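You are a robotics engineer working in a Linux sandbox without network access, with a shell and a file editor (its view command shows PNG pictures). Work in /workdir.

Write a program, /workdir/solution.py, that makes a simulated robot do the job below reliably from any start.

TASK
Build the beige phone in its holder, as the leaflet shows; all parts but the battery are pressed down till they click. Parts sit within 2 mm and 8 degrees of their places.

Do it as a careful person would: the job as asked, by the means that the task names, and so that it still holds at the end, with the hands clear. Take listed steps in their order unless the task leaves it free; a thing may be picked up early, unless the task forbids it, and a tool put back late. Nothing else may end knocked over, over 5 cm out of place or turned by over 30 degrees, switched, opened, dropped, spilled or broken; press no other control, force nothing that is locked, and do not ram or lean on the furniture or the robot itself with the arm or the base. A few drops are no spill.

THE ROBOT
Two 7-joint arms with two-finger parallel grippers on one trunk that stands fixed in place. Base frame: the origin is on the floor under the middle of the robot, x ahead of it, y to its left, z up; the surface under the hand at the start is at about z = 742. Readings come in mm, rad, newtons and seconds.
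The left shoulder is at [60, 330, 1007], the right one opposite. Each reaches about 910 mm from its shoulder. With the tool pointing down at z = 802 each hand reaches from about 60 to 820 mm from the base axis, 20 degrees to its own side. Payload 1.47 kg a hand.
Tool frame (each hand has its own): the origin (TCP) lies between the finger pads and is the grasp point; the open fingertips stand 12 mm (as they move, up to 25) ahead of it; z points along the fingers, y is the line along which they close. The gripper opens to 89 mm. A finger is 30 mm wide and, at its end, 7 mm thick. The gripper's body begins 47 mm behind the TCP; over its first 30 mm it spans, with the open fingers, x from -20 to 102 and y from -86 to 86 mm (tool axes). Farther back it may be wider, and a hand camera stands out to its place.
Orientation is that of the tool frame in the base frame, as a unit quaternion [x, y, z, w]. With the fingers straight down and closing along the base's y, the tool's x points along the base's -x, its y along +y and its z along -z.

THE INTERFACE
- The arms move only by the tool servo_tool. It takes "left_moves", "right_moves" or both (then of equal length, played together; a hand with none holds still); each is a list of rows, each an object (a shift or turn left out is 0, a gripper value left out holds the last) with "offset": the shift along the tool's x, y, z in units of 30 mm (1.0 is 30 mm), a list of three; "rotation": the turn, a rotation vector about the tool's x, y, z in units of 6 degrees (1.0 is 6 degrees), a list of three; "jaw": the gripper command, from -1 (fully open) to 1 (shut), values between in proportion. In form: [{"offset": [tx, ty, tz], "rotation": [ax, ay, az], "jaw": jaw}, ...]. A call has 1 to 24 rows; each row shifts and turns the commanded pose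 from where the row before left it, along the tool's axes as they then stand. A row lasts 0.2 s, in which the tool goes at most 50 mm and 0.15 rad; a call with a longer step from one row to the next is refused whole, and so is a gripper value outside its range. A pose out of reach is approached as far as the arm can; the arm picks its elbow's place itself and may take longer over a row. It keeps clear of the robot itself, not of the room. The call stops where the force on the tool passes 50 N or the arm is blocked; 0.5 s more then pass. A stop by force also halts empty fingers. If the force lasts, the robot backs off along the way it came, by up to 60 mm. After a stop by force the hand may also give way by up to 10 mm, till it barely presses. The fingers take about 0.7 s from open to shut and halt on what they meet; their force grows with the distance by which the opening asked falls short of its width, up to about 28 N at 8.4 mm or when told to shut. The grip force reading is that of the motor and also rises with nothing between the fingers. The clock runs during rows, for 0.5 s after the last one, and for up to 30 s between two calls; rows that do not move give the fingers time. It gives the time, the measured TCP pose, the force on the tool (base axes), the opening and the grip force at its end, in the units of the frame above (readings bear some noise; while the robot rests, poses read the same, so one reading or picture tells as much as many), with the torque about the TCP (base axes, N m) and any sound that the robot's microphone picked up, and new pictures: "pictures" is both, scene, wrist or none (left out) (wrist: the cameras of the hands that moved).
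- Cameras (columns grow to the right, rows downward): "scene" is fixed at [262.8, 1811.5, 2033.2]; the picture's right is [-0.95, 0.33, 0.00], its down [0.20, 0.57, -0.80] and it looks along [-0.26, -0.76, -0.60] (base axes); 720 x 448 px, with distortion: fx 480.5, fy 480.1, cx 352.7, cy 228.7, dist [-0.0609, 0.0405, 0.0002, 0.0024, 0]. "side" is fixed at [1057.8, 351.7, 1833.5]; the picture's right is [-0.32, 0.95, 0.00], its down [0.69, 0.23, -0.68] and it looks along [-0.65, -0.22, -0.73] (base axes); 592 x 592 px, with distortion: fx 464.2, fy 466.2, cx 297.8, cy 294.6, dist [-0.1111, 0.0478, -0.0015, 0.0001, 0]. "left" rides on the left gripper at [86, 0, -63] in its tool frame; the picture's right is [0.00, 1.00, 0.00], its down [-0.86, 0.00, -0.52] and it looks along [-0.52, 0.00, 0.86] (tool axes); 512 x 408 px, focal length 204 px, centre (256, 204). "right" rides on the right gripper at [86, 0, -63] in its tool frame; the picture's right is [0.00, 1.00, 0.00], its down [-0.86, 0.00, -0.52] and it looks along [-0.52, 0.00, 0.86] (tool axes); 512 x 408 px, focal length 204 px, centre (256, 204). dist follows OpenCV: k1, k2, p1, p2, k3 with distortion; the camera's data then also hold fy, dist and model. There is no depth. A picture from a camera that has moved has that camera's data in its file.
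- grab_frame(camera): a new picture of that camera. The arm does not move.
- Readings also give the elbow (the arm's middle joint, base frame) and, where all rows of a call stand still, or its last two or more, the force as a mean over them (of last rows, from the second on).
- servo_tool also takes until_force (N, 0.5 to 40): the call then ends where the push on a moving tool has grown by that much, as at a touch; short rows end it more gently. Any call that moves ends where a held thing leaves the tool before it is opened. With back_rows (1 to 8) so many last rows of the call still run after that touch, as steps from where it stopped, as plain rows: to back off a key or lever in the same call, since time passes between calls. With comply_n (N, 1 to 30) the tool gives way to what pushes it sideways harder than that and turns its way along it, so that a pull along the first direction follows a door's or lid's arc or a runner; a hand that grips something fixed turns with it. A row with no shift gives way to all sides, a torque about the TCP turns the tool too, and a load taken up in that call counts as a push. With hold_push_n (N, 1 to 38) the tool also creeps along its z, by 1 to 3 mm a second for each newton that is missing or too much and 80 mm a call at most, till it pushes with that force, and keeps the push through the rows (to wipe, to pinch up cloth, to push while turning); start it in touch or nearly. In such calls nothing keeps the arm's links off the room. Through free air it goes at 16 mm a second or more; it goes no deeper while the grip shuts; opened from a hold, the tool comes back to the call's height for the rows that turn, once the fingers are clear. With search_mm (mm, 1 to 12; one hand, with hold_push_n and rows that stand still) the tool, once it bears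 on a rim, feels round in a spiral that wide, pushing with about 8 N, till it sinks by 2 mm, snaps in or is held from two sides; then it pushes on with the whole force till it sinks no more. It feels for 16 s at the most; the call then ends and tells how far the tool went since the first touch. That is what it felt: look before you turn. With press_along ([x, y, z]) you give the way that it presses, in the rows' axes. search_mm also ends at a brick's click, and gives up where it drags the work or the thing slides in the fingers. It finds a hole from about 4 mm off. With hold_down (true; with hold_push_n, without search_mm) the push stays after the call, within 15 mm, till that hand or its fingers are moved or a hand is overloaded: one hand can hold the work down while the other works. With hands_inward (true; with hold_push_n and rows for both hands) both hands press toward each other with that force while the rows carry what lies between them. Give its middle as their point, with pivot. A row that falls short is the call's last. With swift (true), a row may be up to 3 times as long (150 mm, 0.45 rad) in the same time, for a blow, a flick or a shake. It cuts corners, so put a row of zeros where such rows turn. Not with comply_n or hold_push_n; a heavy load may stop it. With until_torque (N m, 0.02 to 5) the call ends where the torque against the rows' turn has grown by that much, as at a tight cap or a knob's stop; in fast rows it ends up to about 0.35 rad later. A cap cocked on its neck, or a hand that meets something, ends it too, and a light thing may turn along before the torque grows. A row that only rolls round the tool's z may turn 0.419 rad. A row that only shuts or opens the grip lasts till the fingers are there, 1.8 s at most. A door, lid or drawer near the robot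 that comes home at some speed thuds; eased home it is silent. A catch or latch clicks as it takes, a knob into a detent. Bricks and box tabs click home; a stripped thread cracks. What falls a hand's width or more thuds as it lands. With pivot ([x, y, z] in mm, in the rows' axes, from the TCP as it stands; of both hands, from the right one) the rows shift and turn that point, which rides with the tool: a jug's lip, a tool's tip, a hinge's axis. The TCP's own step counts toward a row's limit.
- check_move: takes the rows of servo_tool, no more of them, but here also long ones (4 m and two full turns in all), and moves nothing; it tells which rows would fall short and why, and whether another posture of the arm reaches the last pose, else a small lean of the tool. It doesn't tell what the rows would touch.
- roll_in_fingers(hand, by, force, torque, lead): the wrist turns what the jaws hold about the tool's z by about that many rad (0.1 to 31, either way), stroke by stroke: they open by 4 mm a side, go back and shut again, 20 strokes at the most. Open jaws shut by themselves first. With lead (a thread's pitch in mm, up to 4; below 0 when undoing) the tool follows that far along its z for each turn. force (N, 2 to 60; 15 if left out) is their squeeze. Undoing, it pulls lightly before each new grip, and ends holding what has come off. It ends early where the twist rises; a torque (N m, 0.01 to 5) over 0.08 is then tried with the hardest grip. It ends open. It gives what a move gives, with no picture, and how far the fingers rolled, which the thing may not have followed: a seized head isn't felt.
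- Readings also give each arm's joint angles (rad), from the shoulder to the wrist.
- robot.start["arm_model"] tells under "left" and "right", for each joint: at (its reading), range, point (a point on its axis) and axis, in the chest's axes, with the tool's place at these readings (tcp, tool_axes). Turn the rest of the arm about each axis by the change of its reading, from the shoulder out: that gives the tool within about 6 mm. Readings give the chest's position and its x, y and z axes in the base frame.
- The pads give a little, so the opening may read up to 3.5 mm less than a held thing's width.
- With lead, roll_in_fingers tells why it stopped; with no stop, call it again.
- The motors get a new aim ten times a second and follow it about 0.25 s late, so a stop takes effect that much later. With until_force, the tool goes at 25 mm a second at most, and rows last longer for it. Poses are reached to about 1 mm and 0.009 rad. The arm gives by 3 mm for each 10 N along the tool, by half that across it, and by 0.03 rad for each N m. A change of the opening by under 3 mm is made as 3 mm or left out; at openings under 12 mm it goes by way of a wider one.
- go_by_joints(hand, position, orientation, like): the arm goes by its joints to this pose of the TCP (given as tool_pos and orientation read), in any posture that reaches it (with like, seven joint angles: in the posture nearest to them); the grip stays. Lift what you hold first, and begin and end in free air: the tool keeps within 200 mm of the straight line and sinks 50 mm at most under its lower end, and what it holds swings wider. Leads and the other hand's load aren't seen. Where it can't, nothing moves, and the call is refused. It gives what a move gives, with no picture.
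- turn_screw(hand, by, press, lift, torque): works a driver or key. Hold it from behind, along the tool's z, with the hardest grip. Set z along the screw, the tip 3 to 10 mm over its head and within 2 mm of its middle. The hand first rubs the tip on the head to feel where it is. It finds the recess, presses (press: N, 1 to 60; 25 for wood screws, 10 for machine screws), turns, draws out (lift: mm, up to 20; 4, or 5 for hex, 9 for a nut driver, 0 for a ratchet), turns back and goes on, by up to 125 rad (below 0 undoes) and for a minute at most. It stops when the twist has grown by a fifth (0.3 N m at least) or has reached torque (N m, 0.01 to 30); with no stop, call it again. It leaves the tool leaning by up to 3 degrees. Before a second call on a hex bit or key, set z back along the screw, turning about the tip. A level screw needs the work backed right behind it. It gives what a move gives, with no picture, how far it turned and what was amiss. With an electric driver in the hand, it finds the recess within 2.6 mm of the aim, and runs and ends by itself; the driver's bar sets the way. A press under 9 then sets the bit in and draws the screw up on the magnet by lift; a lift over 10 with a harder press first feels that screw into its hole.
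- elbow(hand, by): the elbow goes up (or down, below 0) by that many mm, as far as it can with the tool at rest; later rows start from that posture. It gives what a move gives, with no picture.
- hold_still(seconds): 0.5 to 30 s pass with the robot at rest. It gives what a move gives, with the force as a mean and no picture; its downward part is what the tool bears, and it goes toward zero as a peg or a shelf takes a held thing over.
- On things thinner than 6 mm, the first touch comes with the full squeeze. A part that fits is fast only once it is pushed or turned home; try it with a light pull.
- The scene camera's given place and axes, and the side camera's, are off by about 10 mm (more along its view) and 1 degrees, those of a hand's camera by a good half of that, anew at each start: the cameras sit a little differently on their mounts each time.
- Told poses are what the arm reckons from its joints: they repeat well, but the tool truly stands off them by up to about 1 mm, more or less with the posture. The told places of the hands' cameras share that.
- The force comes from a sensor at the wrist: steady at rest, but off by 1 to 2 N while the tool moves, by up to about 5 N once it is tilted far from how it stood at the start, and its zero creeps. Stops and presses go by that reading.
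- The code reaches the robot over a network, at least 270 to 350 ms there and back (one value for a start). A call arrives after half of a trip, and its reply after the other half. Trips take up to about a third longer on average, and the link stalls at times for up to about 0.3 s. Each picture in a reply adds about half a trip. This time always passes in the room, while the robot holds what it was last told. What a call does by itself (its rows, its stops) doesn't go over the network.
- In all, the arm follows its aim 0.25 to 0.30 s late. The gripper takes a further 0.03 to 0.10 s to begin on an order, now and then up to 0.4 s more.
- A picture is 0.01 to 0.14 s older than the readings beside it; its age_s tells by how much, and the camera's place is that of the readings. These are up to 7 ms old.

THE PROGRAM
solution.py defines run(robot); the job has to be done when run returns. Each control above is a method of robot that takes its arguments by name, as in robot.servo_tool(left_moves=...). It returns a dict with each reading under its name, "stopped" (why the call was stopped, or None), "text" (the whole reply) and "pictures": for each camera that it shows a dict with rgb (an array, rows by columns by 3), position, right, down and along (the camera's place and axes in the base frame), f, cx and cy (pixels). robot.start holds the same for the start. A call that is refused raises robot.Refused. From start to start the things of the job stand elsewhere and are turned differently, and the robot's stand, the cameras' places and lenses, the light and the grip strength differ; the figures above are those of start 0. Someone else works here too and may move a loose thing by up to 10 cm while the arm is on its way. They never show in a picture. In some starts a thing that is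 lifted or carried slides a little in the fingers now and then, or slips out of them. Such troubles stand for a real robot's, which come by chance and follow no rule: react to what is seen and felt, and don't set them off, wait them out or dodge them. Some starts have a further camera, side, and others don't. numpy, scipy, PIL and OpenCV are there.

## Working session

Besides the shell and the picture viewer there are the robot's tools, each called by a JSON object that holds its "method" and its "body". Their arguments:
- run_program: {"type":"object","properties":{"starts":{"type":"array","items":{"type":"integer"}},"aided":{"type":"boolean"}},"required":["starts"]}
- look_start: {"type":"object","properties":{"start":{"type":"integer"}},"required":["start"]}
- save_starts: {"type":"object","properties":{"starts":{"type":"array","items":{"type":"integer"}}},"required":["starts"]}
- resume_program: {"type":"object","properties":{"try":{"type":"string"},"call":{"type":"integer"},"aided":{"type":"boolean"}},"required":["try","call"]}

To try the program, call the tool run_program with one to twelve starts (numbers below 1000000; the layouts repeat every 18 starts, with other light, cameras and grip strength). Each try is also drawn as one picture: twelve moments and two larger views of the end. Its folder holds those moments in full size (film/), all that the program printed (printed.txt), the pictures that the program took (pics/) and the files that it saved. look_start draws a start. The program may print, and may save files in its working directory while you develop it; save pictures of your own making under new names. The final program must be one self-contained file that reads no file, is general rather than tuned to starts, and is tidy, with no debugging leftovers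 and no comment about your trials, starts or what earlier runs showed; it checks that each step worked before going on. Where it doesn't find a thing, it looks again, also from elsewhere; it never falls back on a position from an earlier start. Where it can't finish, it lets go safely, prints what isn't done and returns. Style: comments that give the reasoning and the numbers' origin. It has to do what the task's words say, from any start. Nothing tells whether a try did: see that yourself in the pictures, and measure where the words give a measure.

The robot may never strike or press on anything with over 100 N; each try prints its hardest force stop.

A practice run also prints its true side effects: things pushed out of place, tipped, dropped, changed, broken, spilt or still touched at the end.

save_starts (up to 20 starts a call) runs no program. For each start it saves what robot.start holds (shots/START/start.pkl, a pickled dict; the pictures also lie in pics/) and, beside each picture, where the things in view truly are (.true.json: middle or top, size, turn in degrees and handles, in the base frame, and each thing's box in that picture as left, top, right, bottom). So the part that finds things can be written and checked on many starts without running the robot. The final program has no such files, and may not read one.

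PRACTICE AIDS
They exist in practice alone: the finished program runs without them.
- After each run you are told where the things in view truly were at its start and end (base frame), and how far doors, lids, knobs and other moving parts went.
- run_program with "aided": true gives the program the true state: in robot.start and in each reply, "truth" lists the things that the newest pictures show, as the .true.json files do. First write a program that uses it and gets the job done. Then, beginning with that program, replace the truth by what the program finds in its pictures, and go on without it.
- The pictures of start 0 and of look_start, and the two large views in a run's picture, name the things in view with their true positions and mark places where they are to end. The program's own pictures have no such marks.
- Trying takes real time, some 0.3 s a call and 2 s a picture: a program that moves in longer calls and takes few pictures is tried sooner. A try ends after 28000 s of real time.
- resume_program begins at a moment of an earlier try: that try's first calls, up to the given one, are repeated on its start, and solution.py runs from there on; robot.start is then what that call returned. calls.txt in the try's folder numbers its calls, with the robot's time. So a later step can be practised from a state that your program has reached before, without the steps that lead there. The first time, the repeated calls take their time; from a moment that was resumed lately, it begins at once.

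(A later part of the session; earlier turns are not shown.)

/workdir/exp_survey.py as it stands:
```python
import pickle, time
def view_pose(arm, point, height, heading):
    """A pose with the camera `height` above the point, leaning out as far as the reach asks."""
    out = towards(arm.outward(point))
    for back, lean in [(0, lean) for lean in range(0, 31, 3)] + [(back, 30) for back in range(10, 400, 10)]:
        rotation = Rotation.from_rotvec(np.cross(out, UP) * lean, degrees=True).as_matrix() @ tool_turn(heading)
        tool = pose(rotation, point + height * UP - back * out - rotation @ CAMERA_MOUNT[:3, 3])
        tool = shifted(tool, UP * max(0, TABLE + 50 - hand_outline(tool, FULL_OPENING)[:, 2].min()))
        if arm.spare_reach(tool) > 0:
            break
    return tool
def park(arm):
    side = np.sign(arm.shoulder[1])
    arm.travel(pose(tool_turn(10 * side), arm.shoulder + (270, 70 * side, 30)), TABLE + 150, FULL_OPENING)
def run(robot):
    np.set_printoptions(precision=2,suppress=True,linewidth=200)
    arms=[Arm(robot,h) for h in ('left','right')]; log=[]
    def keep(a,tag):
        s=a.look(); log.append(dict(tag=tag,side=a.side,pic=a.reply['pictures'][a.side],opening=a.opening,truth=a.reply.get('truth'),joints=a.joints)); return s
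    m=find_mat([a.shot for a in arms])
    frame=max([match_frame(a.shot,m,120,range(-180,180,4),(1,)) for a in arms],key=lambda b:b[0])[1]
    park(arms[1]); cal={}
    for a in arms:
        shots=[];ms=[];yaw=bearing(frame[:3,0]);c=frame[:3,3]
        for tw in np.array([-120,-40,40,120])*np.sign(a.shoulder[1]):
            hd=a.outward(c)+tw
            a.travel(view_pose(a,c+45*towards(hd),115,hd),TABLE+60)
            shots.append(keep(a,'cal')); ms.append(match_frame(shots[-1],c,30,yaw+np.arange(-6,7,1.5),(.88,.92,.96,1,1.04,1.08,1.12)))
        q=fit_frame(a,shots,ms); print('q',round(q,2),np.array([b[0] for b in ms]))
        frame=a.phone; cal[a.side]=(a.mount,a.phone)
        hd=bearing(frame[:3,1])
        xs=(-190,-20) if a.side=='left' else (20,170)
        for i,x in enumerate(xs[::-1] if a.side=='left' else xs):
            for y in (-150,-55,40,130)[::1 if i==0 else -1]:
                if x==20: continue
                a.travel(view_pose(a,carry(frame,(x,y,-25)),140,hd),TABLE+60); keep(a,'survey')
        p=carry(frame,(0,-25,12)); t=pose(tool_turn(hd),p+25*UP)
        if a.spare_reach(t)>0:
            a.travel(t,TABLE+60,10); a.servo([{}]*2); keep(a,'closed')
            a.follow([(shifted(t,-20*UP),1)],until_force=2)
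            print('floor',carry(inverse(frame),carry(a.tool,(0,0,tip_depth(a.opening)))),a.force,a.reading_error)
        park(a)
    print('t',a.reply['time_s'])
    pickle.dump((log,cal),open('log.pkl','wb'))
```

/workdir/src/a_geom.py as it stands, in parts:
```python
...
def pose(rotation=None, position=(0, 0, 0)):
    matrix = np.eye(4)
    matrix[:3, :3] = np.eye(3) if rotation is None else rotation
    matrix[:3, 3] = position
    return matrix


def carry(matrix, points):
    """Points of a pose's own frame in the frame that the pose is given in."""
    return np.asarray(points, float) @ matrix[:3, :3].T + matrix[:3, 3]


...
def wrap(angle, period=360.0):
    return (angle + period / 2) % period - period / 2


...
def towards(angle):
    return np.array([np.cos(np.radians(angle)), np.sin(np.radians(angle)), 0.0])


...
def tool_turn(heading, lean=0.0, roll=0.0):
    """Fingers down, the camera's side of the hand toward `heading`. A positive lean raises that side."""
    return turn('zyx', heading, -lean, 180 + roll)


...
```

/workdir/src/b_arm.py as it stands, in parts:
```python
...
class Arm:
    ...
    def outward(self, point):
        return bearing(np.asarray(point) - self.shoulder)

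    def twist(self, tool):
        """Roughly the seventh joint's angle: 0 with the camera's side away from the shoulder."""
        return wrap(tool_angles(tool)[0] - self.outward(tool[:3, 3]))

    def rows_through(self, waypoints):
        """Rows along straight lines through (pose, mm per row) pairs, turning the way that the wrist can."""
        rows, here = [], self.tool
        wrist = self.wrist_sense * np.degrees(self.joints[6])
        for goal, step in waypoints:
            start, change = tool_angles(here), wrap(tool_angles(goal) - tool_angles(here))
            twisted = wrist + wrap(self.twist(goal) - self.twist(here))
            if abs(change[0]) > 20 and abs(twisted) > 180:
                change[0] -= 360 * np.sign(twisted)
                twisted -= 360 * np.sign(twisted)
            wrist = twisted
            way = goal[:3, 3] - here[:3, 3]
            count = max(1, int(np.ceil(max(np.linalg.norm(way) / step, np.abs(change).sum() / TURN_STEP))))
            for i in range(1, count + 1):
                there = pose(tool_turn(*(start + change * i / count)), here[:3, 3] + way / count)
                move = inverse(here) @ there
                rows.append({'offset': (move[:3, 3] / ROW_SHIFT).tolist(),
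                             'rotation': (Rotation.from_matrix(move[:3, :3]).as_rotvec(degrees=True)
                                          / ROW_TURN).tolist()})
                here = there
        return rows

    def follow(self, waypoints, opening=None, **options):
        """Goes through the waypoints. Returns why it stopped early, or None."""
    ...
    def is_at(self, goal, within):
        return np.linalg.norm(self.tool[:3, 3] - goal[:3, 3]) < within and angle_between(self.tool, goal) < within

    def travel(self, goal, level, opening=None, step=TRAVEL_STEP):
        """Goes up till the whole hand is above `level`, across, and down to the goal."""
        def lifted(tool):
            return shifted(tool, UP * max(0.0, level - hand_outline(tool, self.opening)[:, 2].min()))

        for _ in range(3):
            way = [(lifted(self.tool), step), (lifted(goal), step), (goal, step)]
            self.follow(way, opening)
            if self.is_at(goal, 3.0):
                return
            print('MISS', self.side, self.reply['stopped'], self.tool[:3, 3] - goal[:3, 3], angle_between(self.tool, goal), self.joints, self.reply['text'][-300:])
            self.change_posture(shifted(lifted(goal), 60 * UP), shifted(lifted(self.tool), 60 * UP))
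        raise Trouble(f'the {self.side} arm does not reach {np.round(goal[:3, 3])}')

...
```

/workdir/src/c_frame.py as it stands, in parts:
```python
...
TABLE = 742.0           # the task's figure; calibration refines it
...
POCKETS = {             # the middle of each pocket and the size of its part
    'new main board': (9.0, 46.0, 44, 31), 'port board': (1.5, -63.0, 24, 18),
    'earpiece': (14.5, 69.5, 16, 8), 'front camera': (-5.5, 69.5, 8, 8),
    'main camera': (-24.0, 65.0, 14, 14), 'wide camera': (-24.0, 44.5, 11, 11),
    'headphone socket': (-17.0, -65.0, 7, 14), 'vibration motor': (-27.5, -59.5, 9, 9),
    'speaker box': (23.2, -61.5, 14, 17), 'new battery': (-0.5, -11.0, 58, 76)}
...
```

{"method": "run_program", "body": {"starts": [0,1,2,3,5,8], "aided": true}}

```text
start 0: the program ran to its end; ended at 123 s after 55 calls; force stops 0; side effects: none; picture: runs/008_start0/film.png
truly, at the start (base frame, mm): new battery middle [667.0, -7.0, 752.0], turned -135.0 degrees; new main board middle [420.0, -141.0, 744.0], turned -147.0 degrees; port board middle [379.0, -113.0, 744.0], turned -146.0 degrees; earpiece middle [425.0, 46.0, 745.0], turned -134.0 degrees; front camera middle [428.0, 4.0, 745.0], turned 138.0 degrees; main camera middle [497.0, -86.0, 746.0], turned 157.0 degrees; wide camera middle [374.0, 46.0, 745.0], turned 168.0 degrees; headphone socket middle [357.0, -11.0, 752.0], turned -135.0 degrees; speaker box middle [390.0, 128.0, 745.0], turned -124.0 degrees; flex cable middle [530.0, 88.0, 745.0], turned -138.0 degrees; upper cover middle [545.0, 276.0, 745.0], turned -28.0 degrees; lower cover middle [298.0, -83.0, 747.0], turned -74.0 degrees; back shell middle [674.0, 104.0, 751.0], turned 45.0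 degrees; camera window middle [432.0, 107.0, 749.0], turned -135.0 degrees; charger board middle [689.0, 315.0, 757.0], turned -135.0 degrees; contact frame middle [753.0, 251.0, 748.0], turned -135.0 degrees
truly, at the end (base frame, mm): new battery middle [667.0, -7.0, 752.0], turned -135.0 degrees; new main board middle [420.0, -141.0, 744.0], turned -147.0 degrees; port board middle [379.0, -113.0, 744.0], turned -146.0 degrees; front camera middle [428.0, 4.0, 745.0], turned 138.0 degrees; main camera middle [497.0, -86.0, 746.0], turned 157.0 degrees; wide camera middle [374.0, 46.0, 745.0], turned 168.0 degrees; headphone socket middle [357.0, -11.0, 752.0], turned -135.0 degrees; vibration motor middle [491.0, -253.0, 744.0], turned 154.0 degrees; speaker box middle [390.0, 128.0, 745.0], turned -124.0 degrees; flex cable middle [530.0, 88.0, 745.0], turned -138.0 degrees; upper cover middle [545.0, 276.0, 745.0], turned -28.0 degrees; lower cover middle [298.0, -83.0, 747.0], turned -74.0 degrees; back shell middle [674.0, 104.0, 751.0], turned 45.0 degrees; camera window middle [432.0, 107.0, 749.0], turned -135.0 degrees
MISS right None [ 15.2  109.37  17.9 ] 71.97322416035932 [2.592, -1.864, -0.34, 2.131, -0.948, 2.735, -3.063] : 88.7
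right_finger_force: 0.0
right_joint angles: [2.592, -1.864, -0.34, 2.131, -0.948, 2.735, -3.063]
right_elbow: [319.9, -469.0, 969.8]
right joints allow a turn about the tool's z of: [6.283, 0.0]
chest position: [0.2, 0.2, 1007.0]
chest axes: [[1.0, 0.0, 0.0], [0.0, 1.0, 0.0], [0.0, 0.0, 1.0]]
cal left [   2.84   -3.28   -5.16   -0.21   -0.15    0.07  527.22  -16.32  767.2  -135.1 ] 0.10003453971472709
q 0.98 [0.6  0.6  0.55 0.57]
floor [ -0.03 -25.39  -0.95] [0.  0.1 0.2] [ 0.26 -0.43  0.49]
cal right [  -2.76   -7.76   -4.79    0.07    0.01   -0.24  526.36  -18.35  767.06 -134.66] 0.09989421371504648
q 1.0 [0.59 0.51 0.5  0.54]
floor [ -1.1  -25.07  -1.58] [-0.2 -0.1  0.3] [ 0.81 -1.26  0.02]
t 122.7

start 1: the program crashed; ended at 90 s after 38 calls; force stops 0; side effects: none; picture: runs/008_start1/film.png
truly, at the start (base frame, mm): new battery middle [804.0, 142.0, 752.0], turned -146.0 degrees; new main board middle [528.0, -36.0, 749.0], turned -104.0 degrees; port board middle [710.0, -48.0, 744.0], turned -150.0 degrees; main camera middle [417.0, 58.0, 746.0], turned -2.0 degrees; wide camera middle [467.0, 148.0, 745.0], turned 106.0 degrees; headphone socket middle [498.0, 131.0, 752.0], turned -135.0 degrees; speaker box middle [524.0, 80.0, 745.0], turned -128.0 degrees; flex cable middle [897.0, 262.0, 745.0], turned 36.0 degrees; upper cover middle [713.0, 426.0, 745.0], turned 112.0 degrees; lower cover middle [548.0, 165.0, 743.0], turned -142.0 degrees; back shell middle [774.0, 320.0, 751.0], turned -31.0 degrees; camera window middle [574.0, 263.0, 751.0], turned -138.0 degrees
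truly, at the end (base frame, mm): new battery middle [804.0, 142.0, 752.0], turned -146.0 degrees; new main board middle [528.0, -36.0, 749.0], turned -104.0 degrees; port board middle [710.0, -48.0, 744.0], turned -150.0 degrees; earpiece middle [619.0, 67.0, 745.0], turned -134.0 degrees; front camera middle [621.0, 360.0, 745.0], turned 121.0 degrees; main camera middle [417.0, 58.0, 746.0], turned -2.0 degrees; wide camera middle [467.0, 148.0, 745.0], turned 106.0 degrees; headphone socket middle [498.0, 131.0, 752.0], turned -135.0 degrees; vibration motor middle [656.0, -26.0, 744.0], turned 33.0 degrees; speaker box middle [524.0, 80.0, 745.0], turned -128.0 degrees; flex cable middle [897.0, 262.0, 745.0], turned 36.0 degrees; upper cover middle [713.0, 426.0, 745.0], turned 112.0 degrees; lower cover middle [548.0, 165.0, 743.0], turned -142.0 degrees; back shell middle [774.0, 320.0, 751.0], turned -31.0 degrees; camera window middle [574.0, 263.0, 751.0], turned -138.0 degrees; leaflet middle [878.0, -104.0, 873.0], turned -138.0 degrees
.735, -3.058]
right_elbow: [331.8, -440.9, 960.0]
right joints allow a turn about the tool's z of: [6.283, 0.0]
chest position: [0.1, -0.0, 1006.9]
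chest axes: [[1.0, 0.0, 0.0], [0.0, 1.0, 0.0], [0.0, 0.0, 1.0]]
cal left [   4.13   -1.62    0.09    0.2    -0.69    1.13  667.62  124.11  766.03 -136.25] 0.10003486579009291
q 0.99 [0.64 0.59 0.56 0.57]
floor [  0.38 -25.17  -0.14] [0.3 0.  0.3] [0.18 0.09 0.44]
MISS right None [-33.49 -44.49  17.17] 14.2488035403509 [3.06, -1.457, -1.567, 1.185, -1.705, 1.314, -1.36] out of reach, approached as far as the arm can: row 2 (row 2: joint 1 at its end (1 is at the shoulder); short by 8.0 mm and 0.035 rad)
right joints allow a turn about the tool's z of: [4.363, -1.571]
chest position: [0.1, -0.0, 1006.9]
chest axes: [[1.0, 0.0, 0.0], [0.0, 1.0, 0.0], [0.0, 0.0, 1.0]]
Traceback (most recent call last):
  File "solution.py", line 266, in change_posture
    self.note(self.robot.go_by_joints(hand=self.side, position=(goal[:3, 3] - self.reading_error).tolist(),
              ~~~~~~~~~~~~~~~~~~~~~~~^^^^^^^^^^^^^^^^^^^^^^^^^^^^^^^^^^^^^^^^^^^^^^^^^^^^^^^^^^^^^^^^^^^^^^
Refused: it found no way there; nothing moved

The above exception was the direct cause of the following exception:

Traceback (most recent call last):
  File "solution.py", line 433, in run
    a.travel(view_pose(a,c+45*towards(hd),115,hd),TABLE+60)
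    ~~~~~~~~^^^^^^^^^^^^^^^^^^^^^^^^^^^^^^^^^^^^^^^^^^^^^^^
  File "solution.py", line 259, in travel
    self.change_posture(shifted(lifted(goal), 60 * UP), shifted(lifted(self.tool), 60 * UP))
    ~~~~~~~~~~~~~~~~~~~^^^^^^^^^^^^^^^^^^^^^^^^^^^^^^^^^^^^^^^^^^^^^^^^^^^^^^^^^^^^^^^^^^^^^
  File "solution.py", line 269, in change_posture
    raise Trouble(f'the {self.side} arm has no posture for {np.round(goal[:3, 3])}') from refusal
<run_path>.Trouble: the right arm has no posture for [722. 122. 899.]

start 2: the program ran to its end; ended at 126 s after 55 calls; force stops 0; side effects: none; picture: runs/008_start2/film.png
truly, at the start (base frame, mm): new battery middle [772.0, -35.0, 752.0], turned -136.0 degrees; new main board middle [460.0, -151.0, 751.0], turned -156.0 degrees; port board middle [645.0, -195.0, 744.0], turned -143.0 degrees; earpiece middle [576.0, -186.0, 745.0], turned -163.0 degrees; front camera middle [486.0, 14.0, 745.0], turned 70.0 degrees; main camera middle [372.0, -78.0, 746.0], turned 55.0 degrees; wide camera middle [448.0, -214.0, 745.0], turned -15.0 degrees; headphone socket middle [463.0, -46.0, 752.0], turned -135.0 degrees; speaker box middle [486.0, 74.0, 745.0], turned -135.0 degrees; flex cable middle [663.0, 36.0, 745.0], turned -138.0 degrees; upper cover middle [675.0, 255.0, 745.0], turned -71.0 degrees; lower cover middle [854.0, 54.0, 743.0], turned 58.0 degrees; back shell middle [772.0, 105.0, 751.0], turned -47.0 degrees; camera window middle [561.0, 83.0, 748.0], turned -169.0 degrees; leaflet middle [869.0, -208.0, 873.0], turned -135.0 degrees
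truly, at the end (base frame, mm): new battery middle [772.0, -35.0, 752.0], turned -136.0 degrees; new main board middle [460.0, -151.0, 751.0], turned -156.0 degrees; earpiece middle [576.0, -186.0, 745.0], turned -163.0 degrees; main camera middle [372.0, -78.0, 746.0], turned 55.0 degrees; wide camera middle [448.0, -214.0, 745.0], turned -15.0 degrees; headphone socket middle [463.0, -46.0, 752.0], turned -135.0 degrees; speaker box middle [486.0, 74.0, 745.0], turned -135.0 degrees; flex cable middle [663.0, 36.0, 745.0], turned -138.0 degrees; upper cover middle [675.0, 255.0, 745.0], turned -71.0 degrees; lower cover middle [854.0, 54.0, 743.0], turned 58.0 degrees; back shell middle [772.0, 105.0, 751.0], turned -47.0 degrees; camera window middle [549.0, 135.0, 744.0], turned -142.0 degrees
MISS right None [119.91  43.6    4.07] 109.58649599358996 [2.409, -1.848, -0.442, 1.946, -1.414, 2.717, -3.058]  88.8
right_finger_force: 0.0
right_joint angles: [2.409, -1.848, -0.442, 1.946, -1.414, 2.717, -3.058]
right_elbow: [293.9, -511.1, 972.1]
right joints allow a turn about the tool's z of: [6.283, 0.0]
chest position: [0.0, 0.1, 1007.2]
chest axes: [[1.0, 0.0, 0.0], [0.0, 1.0, 0.0], [0.0, 0.0, 1.0]]
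cal left [   2.91    0.53    4.37   -0.28    0.18   -0.11  632.21  -52.72  769.82 -134.36] 0.09977236410425583
q 1.0 [0.64 0.62 0.58 0.6 ]
floor [  0.59 -25.29  -3.9 ] [-0.1 -0.3  0.5] [-0.  -0.3  0.5]
cal right [  -3.79    3.59    0.79   -0.28    1.86   -2.06  633.64  -54.23  767.18 -132.75] 0.10024997504815758
q 0.98 [0.51 0.54 0.58 0.55]
floor [ -0.5  -25.3   -0.87] [-0.2 -0.3  0.1] [ 0.09 -0.9  -0.12]
t 125.7

start 3: the program ran to its end; ended at 131 s after 56 calls; force stops 0; side effects: none; picture: runs/008_start3/film.png
truly, at the start (base frame, mm): new battery middle [766.0, 105.0, 752.0], turned -139.0 degrees; new main board middle [678.0, -73.0, 744.0], turned -100.0 degrees; port board middle [532.0, -43.0, 744.0], turned -147.0 degrees; earpiece middle [581.0, -26.0, 745.0], turned -162.0 degrees; main camera middle [623.0, 22.0, 749.0], turned -117.0 degrees; wide camera middle [411.0, 137.0, 745.0], turned 172.0 degrees; headphone socket middle [463.0, 96.0, 752.0], turned -135.0 degrees; speaker box middle [598.0, 217.0, 745.0], turned -160.0 degrees; flex cable middle [592.0, 291.0, 746.0], turned -114.0 degrees; upper cover middle [699.0, 299.0, 745.0], turned -20.0 degrees; lower cover middle [460.0, 32.0, 743.0], turned 121.0 degrees; back shell middle [862.0, 191.0, 751.0], turned -134.0 degrees; camera window middle [515.0, 169.0, 749.0], turned -131.0 degrees
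truly, at the end (base frame, mm): new battery middle [766.0, 105.0, 752.0], turned -139.0 degrees; new main board middle [678.0, -73.0, 744.0], turned -100.0 degrees; port board middle [532.0, -43.0, 744.0], turned -147.0 degrees; earpiece middle [581.0, -26.0, 745.0], turned -162.0 degrees; front camera middle [712.0, 237.0, 745.0], turned -19.0 degrees; main camera middle [623.0, 22.0, 749.0], turned -117.0 degrees; wide camera middle [411.0, 137.0, 745.0], turned 172.0 degrees; headphone socket middle [463.0, 96.0, 752.0], turned -135.0 degrees; vibration motor middle [516.0, 81.0, 744.0], turned 79.0 degrees; speaker box middle [598.0, 217.0, 745.0], turned -160.0 degrees; flex cable middle [592.0, 291.0, 746.0], turned -114.0 degrees; upper cover middle [699.0, 299.0, 745.0], turned -20.0 degrees; lower cover middle [460.0, 32.0, 743.0], turned 121.0 degrees; back shell middle [862.0, 191.0, 751.0], turned -134.0 degrees; camera window middle [515.0, 169.0, 749.0], turned -131.0 degrees
MISS right None [ 22.45 133.01  24.12] 70.66825555325322 [2.669, -1.84, -0.351, 2.089, -0.991, 2.737, -3.061]  88.8
right_finger_force: 0.1
right_joint angles: [2.669, -1.84, -0.351, 2.089, -0.991, 2.737, -3.061]
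right_elbow: [331.1, -449.0, 976.9]
right joints allow a turn about the tool's z of: [6.283, 0.0]
chest position: [0.0, -0.1, 1007.0]
chest axes: [[1.0, 0.0, 0.0], [0.0, 1.0, 0.0], [0.0, 0.0, 1.0]]
cal left [   3.62   -1.94   -1.2    -0.11    1.18   -2.13  631.92   87.92  766.95 -132.37] 0.10005611526030123
q 0.98 [0.68 0.62 0.56 0.59]
floor [  0.64 -24.81  -1.13] [-0.2 -0.1 -0.1] [ 0.31 -0.51  0.37]
cal right [   1.77   -3.7     9.87    0.42   -0.58    0.39  632.07   87.64  766.4  -135.12] 0.09967335690158663
q 1.0 [0.6  0.56 0.56 0.56]
floor [ -0.78 -25.08  -0.97] [ 0.2 -0.5  1. ] [ 0.18 -0.92 -0.02]
t 130.7

start 5: the program ran to its end; ended at 125 s after 52 calls; force stops 0; side effects: none; picture: runs/008_start5/film.png
truly, at the start (base frame, mm): new battery middle [803.0, 62.0, 752.0], turned -135.0 degrees; new main board middle [518.0, -119.0, 744.0], turned -110.0 degrees; port board middle [640.0, -81.0, 751.0], turned -135.0 degrees; earpiece middle [560.0, 8.0, 746.0], turned -150.0 degrees; main camera middle [719.0, -83.0, 746.0], turned -48.0 degrees; headphone socket middle [498.0, 60.0, 752.0], turned -135.0 degrees; vibration motor middle [373.0, 9.0, 744.0], turned -123.0 degrees; speaker box middle [528.0, 181.0, 745.0], turned -130.0 degrees; flex cable middle [700.0, 146.0, 747.0], turned 53.0 degrees; upper cover middle [721.0, 357.0, 745.0], turned -27.0 degrees; lower cover middle [705.0, 264.0, 743.0], turned 9.0 degrees; back shell middle [829.0, 182.0, 751.0], turned -143.0 degrees; camera window middle [643.0, 234.0, 751.0], turned -142.0 degrees
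truly, at the end (base frame, mm): new battery middle [803.0, 62.0, 752.0], turned -135.0 degrees; new main board middle [518.0, -119.0, 744.0], turned -110.0 degrees; port board middle [640.0, -81.0, 751.0], turned -135.0 degrees; earpiece middle [560.0, 8.0, 746.0], turned -150.0 degrees; wide camera middle [736.0, 174.0, 745.0], turned 36.0 degrees; headphone socket middle [498.0, 60.0, 752.0], turned -135.0 degrees; vibration motor middle [373.0, 9.0, 744.0], turned -123.0 degrees; speaker box middle [528.0, 181.0, 745.0], turned -130.0 degrees; flex cable middle [700.0, 146.0, 747.0], turned 53.0 degrees; upper cover middle [721.0, 357.0, 745.0], turned -27.0 degrees; lower cover middle [705.0, 264.0, 743.0], turned 9.0 degrees; back shell middle [829.0, 182.0, 751.0], turned -143.0 degrees; camera window middle [643.0, 234.0, 751.0], turned -142.0 degrees
MISS right None [ 23.57 140.03   8.95] 70.66801291322291 [2.679, -1.888, -0.361, 2.129, -1.018, 2.737, -3.058] 8.8
right_finger_force: 0.2
right_joint angles: [2.679, -1.888, -0.361, 2.129, -1.018, 2.737, -3.058]
right_elbow: [331.1, -444.1, 961.9]
right joints allow a turn about the tool's z of: [6.283, 0.0]
chest position: [-0.1, -0.0, 1007.0]
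chest axes: [[1.0, 0.0, 0.0], [0.0, 1.0, 0.0], [0.0, 0.0, 1.0]]
cal left [  -4.45    1.07    0.58   -0.44   -0.09   -0.06  668.12   53.89  766.87 -134.91] 0.09983882586216453
q 1.0 [0.63 0.54 0.6  0.62]
floor [ -0.48 -24.62  -1.08] [0.1 0.  0.7] [ 0.36 -0.01  0.43]
cal right [  -6.38   -1.05    3.     -0.36   -0.08    0.42  667.36   53.99  767.88 -135.32] 0.10007323587056938
q 0.99 [0.56 0.59 0.58 0.53]
t 124.4

start 8: the program ran to its end; ended at 131 s after 56 calls; force stops 0; side effects: none; picture: runs/008_start8/film.png
truly, at the start (base frame, mm): new battery middle [838.0, -39.0, 752.0], turned -135.0 degrees; new main board middle [591.0, -199.0, 744.0], turned -117.0 degrees; port board middle [553.0, -142.0, 744.0], turned -151.0 degrees; earpiece middle [631.0, -167.0, 745.0], turned -137.0 degrees; main camera middle [467.0, -71.0, 746.0], turned -28.0 degrees; wide camera middle [502.0, -101.0, 745.0], turned -116.0 degrees; headphone socket middle [534.0, -46.0, 752.0], turned -135.0 degrees; speaker box middle [607.0, -64.0, 745.0], turned -132.0 degrees; flex cable middle [766.0, 47.0, 745.0], turned -130.0 degrees; upper cover middle [680.0, 188.0, 745.0], turned -133.0 degrees; lower cover middle [474.0, -8.0, 743.0], turned -84.0 degrees; back shell middle [868.0, 95.0, 751.0], turned -154.0 degrees; camera window middle [569.0, 52.0, 748.0], turned -149.0 degrees; leaflet middle [879.0, -279.0, 873.0], turned -145.0 degrees
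truly, at the end (base frame, mm): new battery middle [838.0, -39.0, 752.0], turned -135.0 degrees; new main board middle [591.0, -199.0, 744.0], turned -117.0 degrees; port board middle [553.0, -142.0, 744.0], turned -151.0 degrees; front camera middle [650.0, 71.0, 745.0], turned -43.0 degrees; main camera middle [467.0, -71.0, 746.0], turned -28.0 degrees; wide camera middle [502.0, -101.0, 745.0], turned -116.0 degrees; vibration motor middle [678.0, 88.0, 744.0], turned 70.0 degrees; speaker box middle [607.0, -64.0, 745.0], turned -132.0 degrees; flex cable middle [766.0, 47.0, 745.0], turned -130.0 degrees; upper cover middle [680.0, 188.0, 745.0], turned -133.0 degrees; lower cover middle [474.0, -8.0, 743.0], turned -84.0 degrees; back shell middle [868.0, 95.0, 751.0], turned -154.0 degrees; camera window middle [569.0, 52.0, 748.0], turned -149.0 degrees
MISS right None [121.82  31.89 -27.08] 113.69349399477349 [2.33, -1.937, -0.489, 2.035, -1.466, 2.686, -3.06] : 88.8
right_finger_force: 0.1
right_joint angles: [2.33, -1.937, -0.489, 2.035, -1.466, 2.686, -3.06]
right_elbow: [278.0, -523.1, 944.9]
right joints allow a turn about the tool's z of: [6.283, 0.0]
chest position: [-0.0, 0.1, 1006.8]
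chest axes: [[1.0, 0.0, 0.0], [0.0, 1.0, 0.0], [0.0, 0.0, 1.0]]
cal left [   2.13   -2.85   -8.52    0.01    0.59   -0.29  702.9   -52.67  767.41 -134.63] 0.09991908420242623
q 1.0 [0.62 0.57 0.51 0.45]
MISS right None [ 2.4  -1.9   0.42] 0.37031338866855146 [0.152, 1.087, 0.447, 0.873, -0.424, 1.15, -1.99] ight_finger_force: 0.1
right_joint angles: [0.152, 1.087, 0.447, 0.873, -0.424, 1.15, -1.99]
right_elbow: [335.0, -265.1, 1101.9]
right joints allow a turn about the tool's z of: [5.411, -1.222]
chest position: [0.1, 0.1, 1006.8]
chest axes: [[1.0, 0.0, -0.0001], [0.0, 1.0, 0.0], [0.0001, 0.0, 1.0]]
cal right [  -3.88    0.78   -7.82   -0.27    0.13   -0.38  703.94  -52.66  766.99 -135.03] 0.10014681624506849
q 0.99 [0.51 0.49 0.53 0.55]
floor [  0.42 -23.98  -1.47] [-0.2  0.9  1.1] [ 1.    0.31 -0.1 ]
t 131.0
```

```bash
cd /workdir
python3 - <<'E'
s=open('src/b_arm.py').read()
a=s.index("            twisted = wrist"); b=s.index("            way = goal")
s=s[:a]+'''            twisted = wrist + wrap(self.twist(goal) - self.twist(here))
            if abs(change[0]) > 20:
                twisted = wrap(twisted)
            change[0] = twisted - wrist + wrap(self.outward(goal[:3, 3]) - self.outward(here[:3, 3]))
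            wrist = twisted
'''+s[b:]
s=s.replace('''        for _ in range(3):
            way = [(lifted(self.tool), step), (lifted(goal), step), (goal, step)]
            self.follow(way, opening)
            if self.is_at(goal, 3.0):
                return
''','''        for _ in range(3):
            way = [(lifted(self.tool), step), (lifted(goal), step), (goal, step)]
            self.follow(way, opening)
            if not self.is_at(goal, 2.5) and self.is_at(goal, 15.0):
                self.follow([(goal, step / 4)])
            if self.is_at(goal, 2.5):
                return
''')
s=s.replace(", self.reply['text'][-300:])",")")
open('src/b_arm.py','w').write(s)
s=open('exp_survey.py').read()
s=s.replace("def view_pose(arm, point, height, heading):","def view_pose(arm, point, height, heading, own=0, floor=45):").replace("@ tool_turn(heading)","@ tool_turn(heading, own)").replace("TABLE + 50 -","TABLE + floor -")
s=s.replace("""        for tw in np.array([-120,-40,40,120])*np.sign(a.shoulder[1]):
            hd=a.outward(c)+tw
            a.travel(view_pose(a,c+45*towards(hd),115,hd),TABLE+60)
""","""        for tw,ahead,aside,lean in ((-120,45,40,0),(-50,10,-30,25),(0,45,50,0),(0,45,-50,0),(60,10,30,25),(120,45,-40,0)):
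            hd=a.outward(c)+tw*np.sign(a.shoulder[1])
            a.travel(view_pose(a,c+ahead*towards(hd)+aside*towards(hd+90),110,hd,lean),TABLE+60)
""")
s=s.replace("        p=carry(frame,(0,-25,12))","""        for n,t in list(T.items()):
            p=np.array([*t['centre'][:2],TABLE]); 
            if n not in NAMES or (np.linalg.norm(p-arms[0].shoulder)<np.linalg.norm(p-arms[1].shoulder))!=(a.side=='left'): continue
            for dh,ahead in ((-40,15),(40,50)):
                p=np.array([*T[n]['centre'][:2],TABLE])
                a.travel(view_pose(a,p+ahead*towards(hd+dh),110,hd+dh,0,36),TABLE+36); keep(a,n)
        p=carry(frame,(0,-25,12))""")
s=s.replace("joints=a.joints)); return s","joints=a.joints)); T.update({t['name']:t for t in a.reply['truth']}); return s")
s=s.replace("log=[]\n","log=[]; T={t['name']:t for t in robot.start['truth']}\n")
s=s.replace("import pickle, time","import pickle, time\nNAMES=list(POCKETS)+['flex cable','upper cover','lower cover','back shell','camera window']")
s=s.replace("def run(robot):","def run(robot):\n    import contextlib\n    with open('out.txt','w') as f, contextlib.redirect_stdout(f): run2(robot)\ndef run2(robot):")
s=s.replace("        park(a)\n","        park(a); pickle.dump((log,cal),open('log.pkl','wb'))\n")
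open('exp_survey.py','w').write(s)
E
cat src/a_geom.py src/b_arm.py src/c_frame.py exp_survey.py > solution.py
```

```text
(no output)
```

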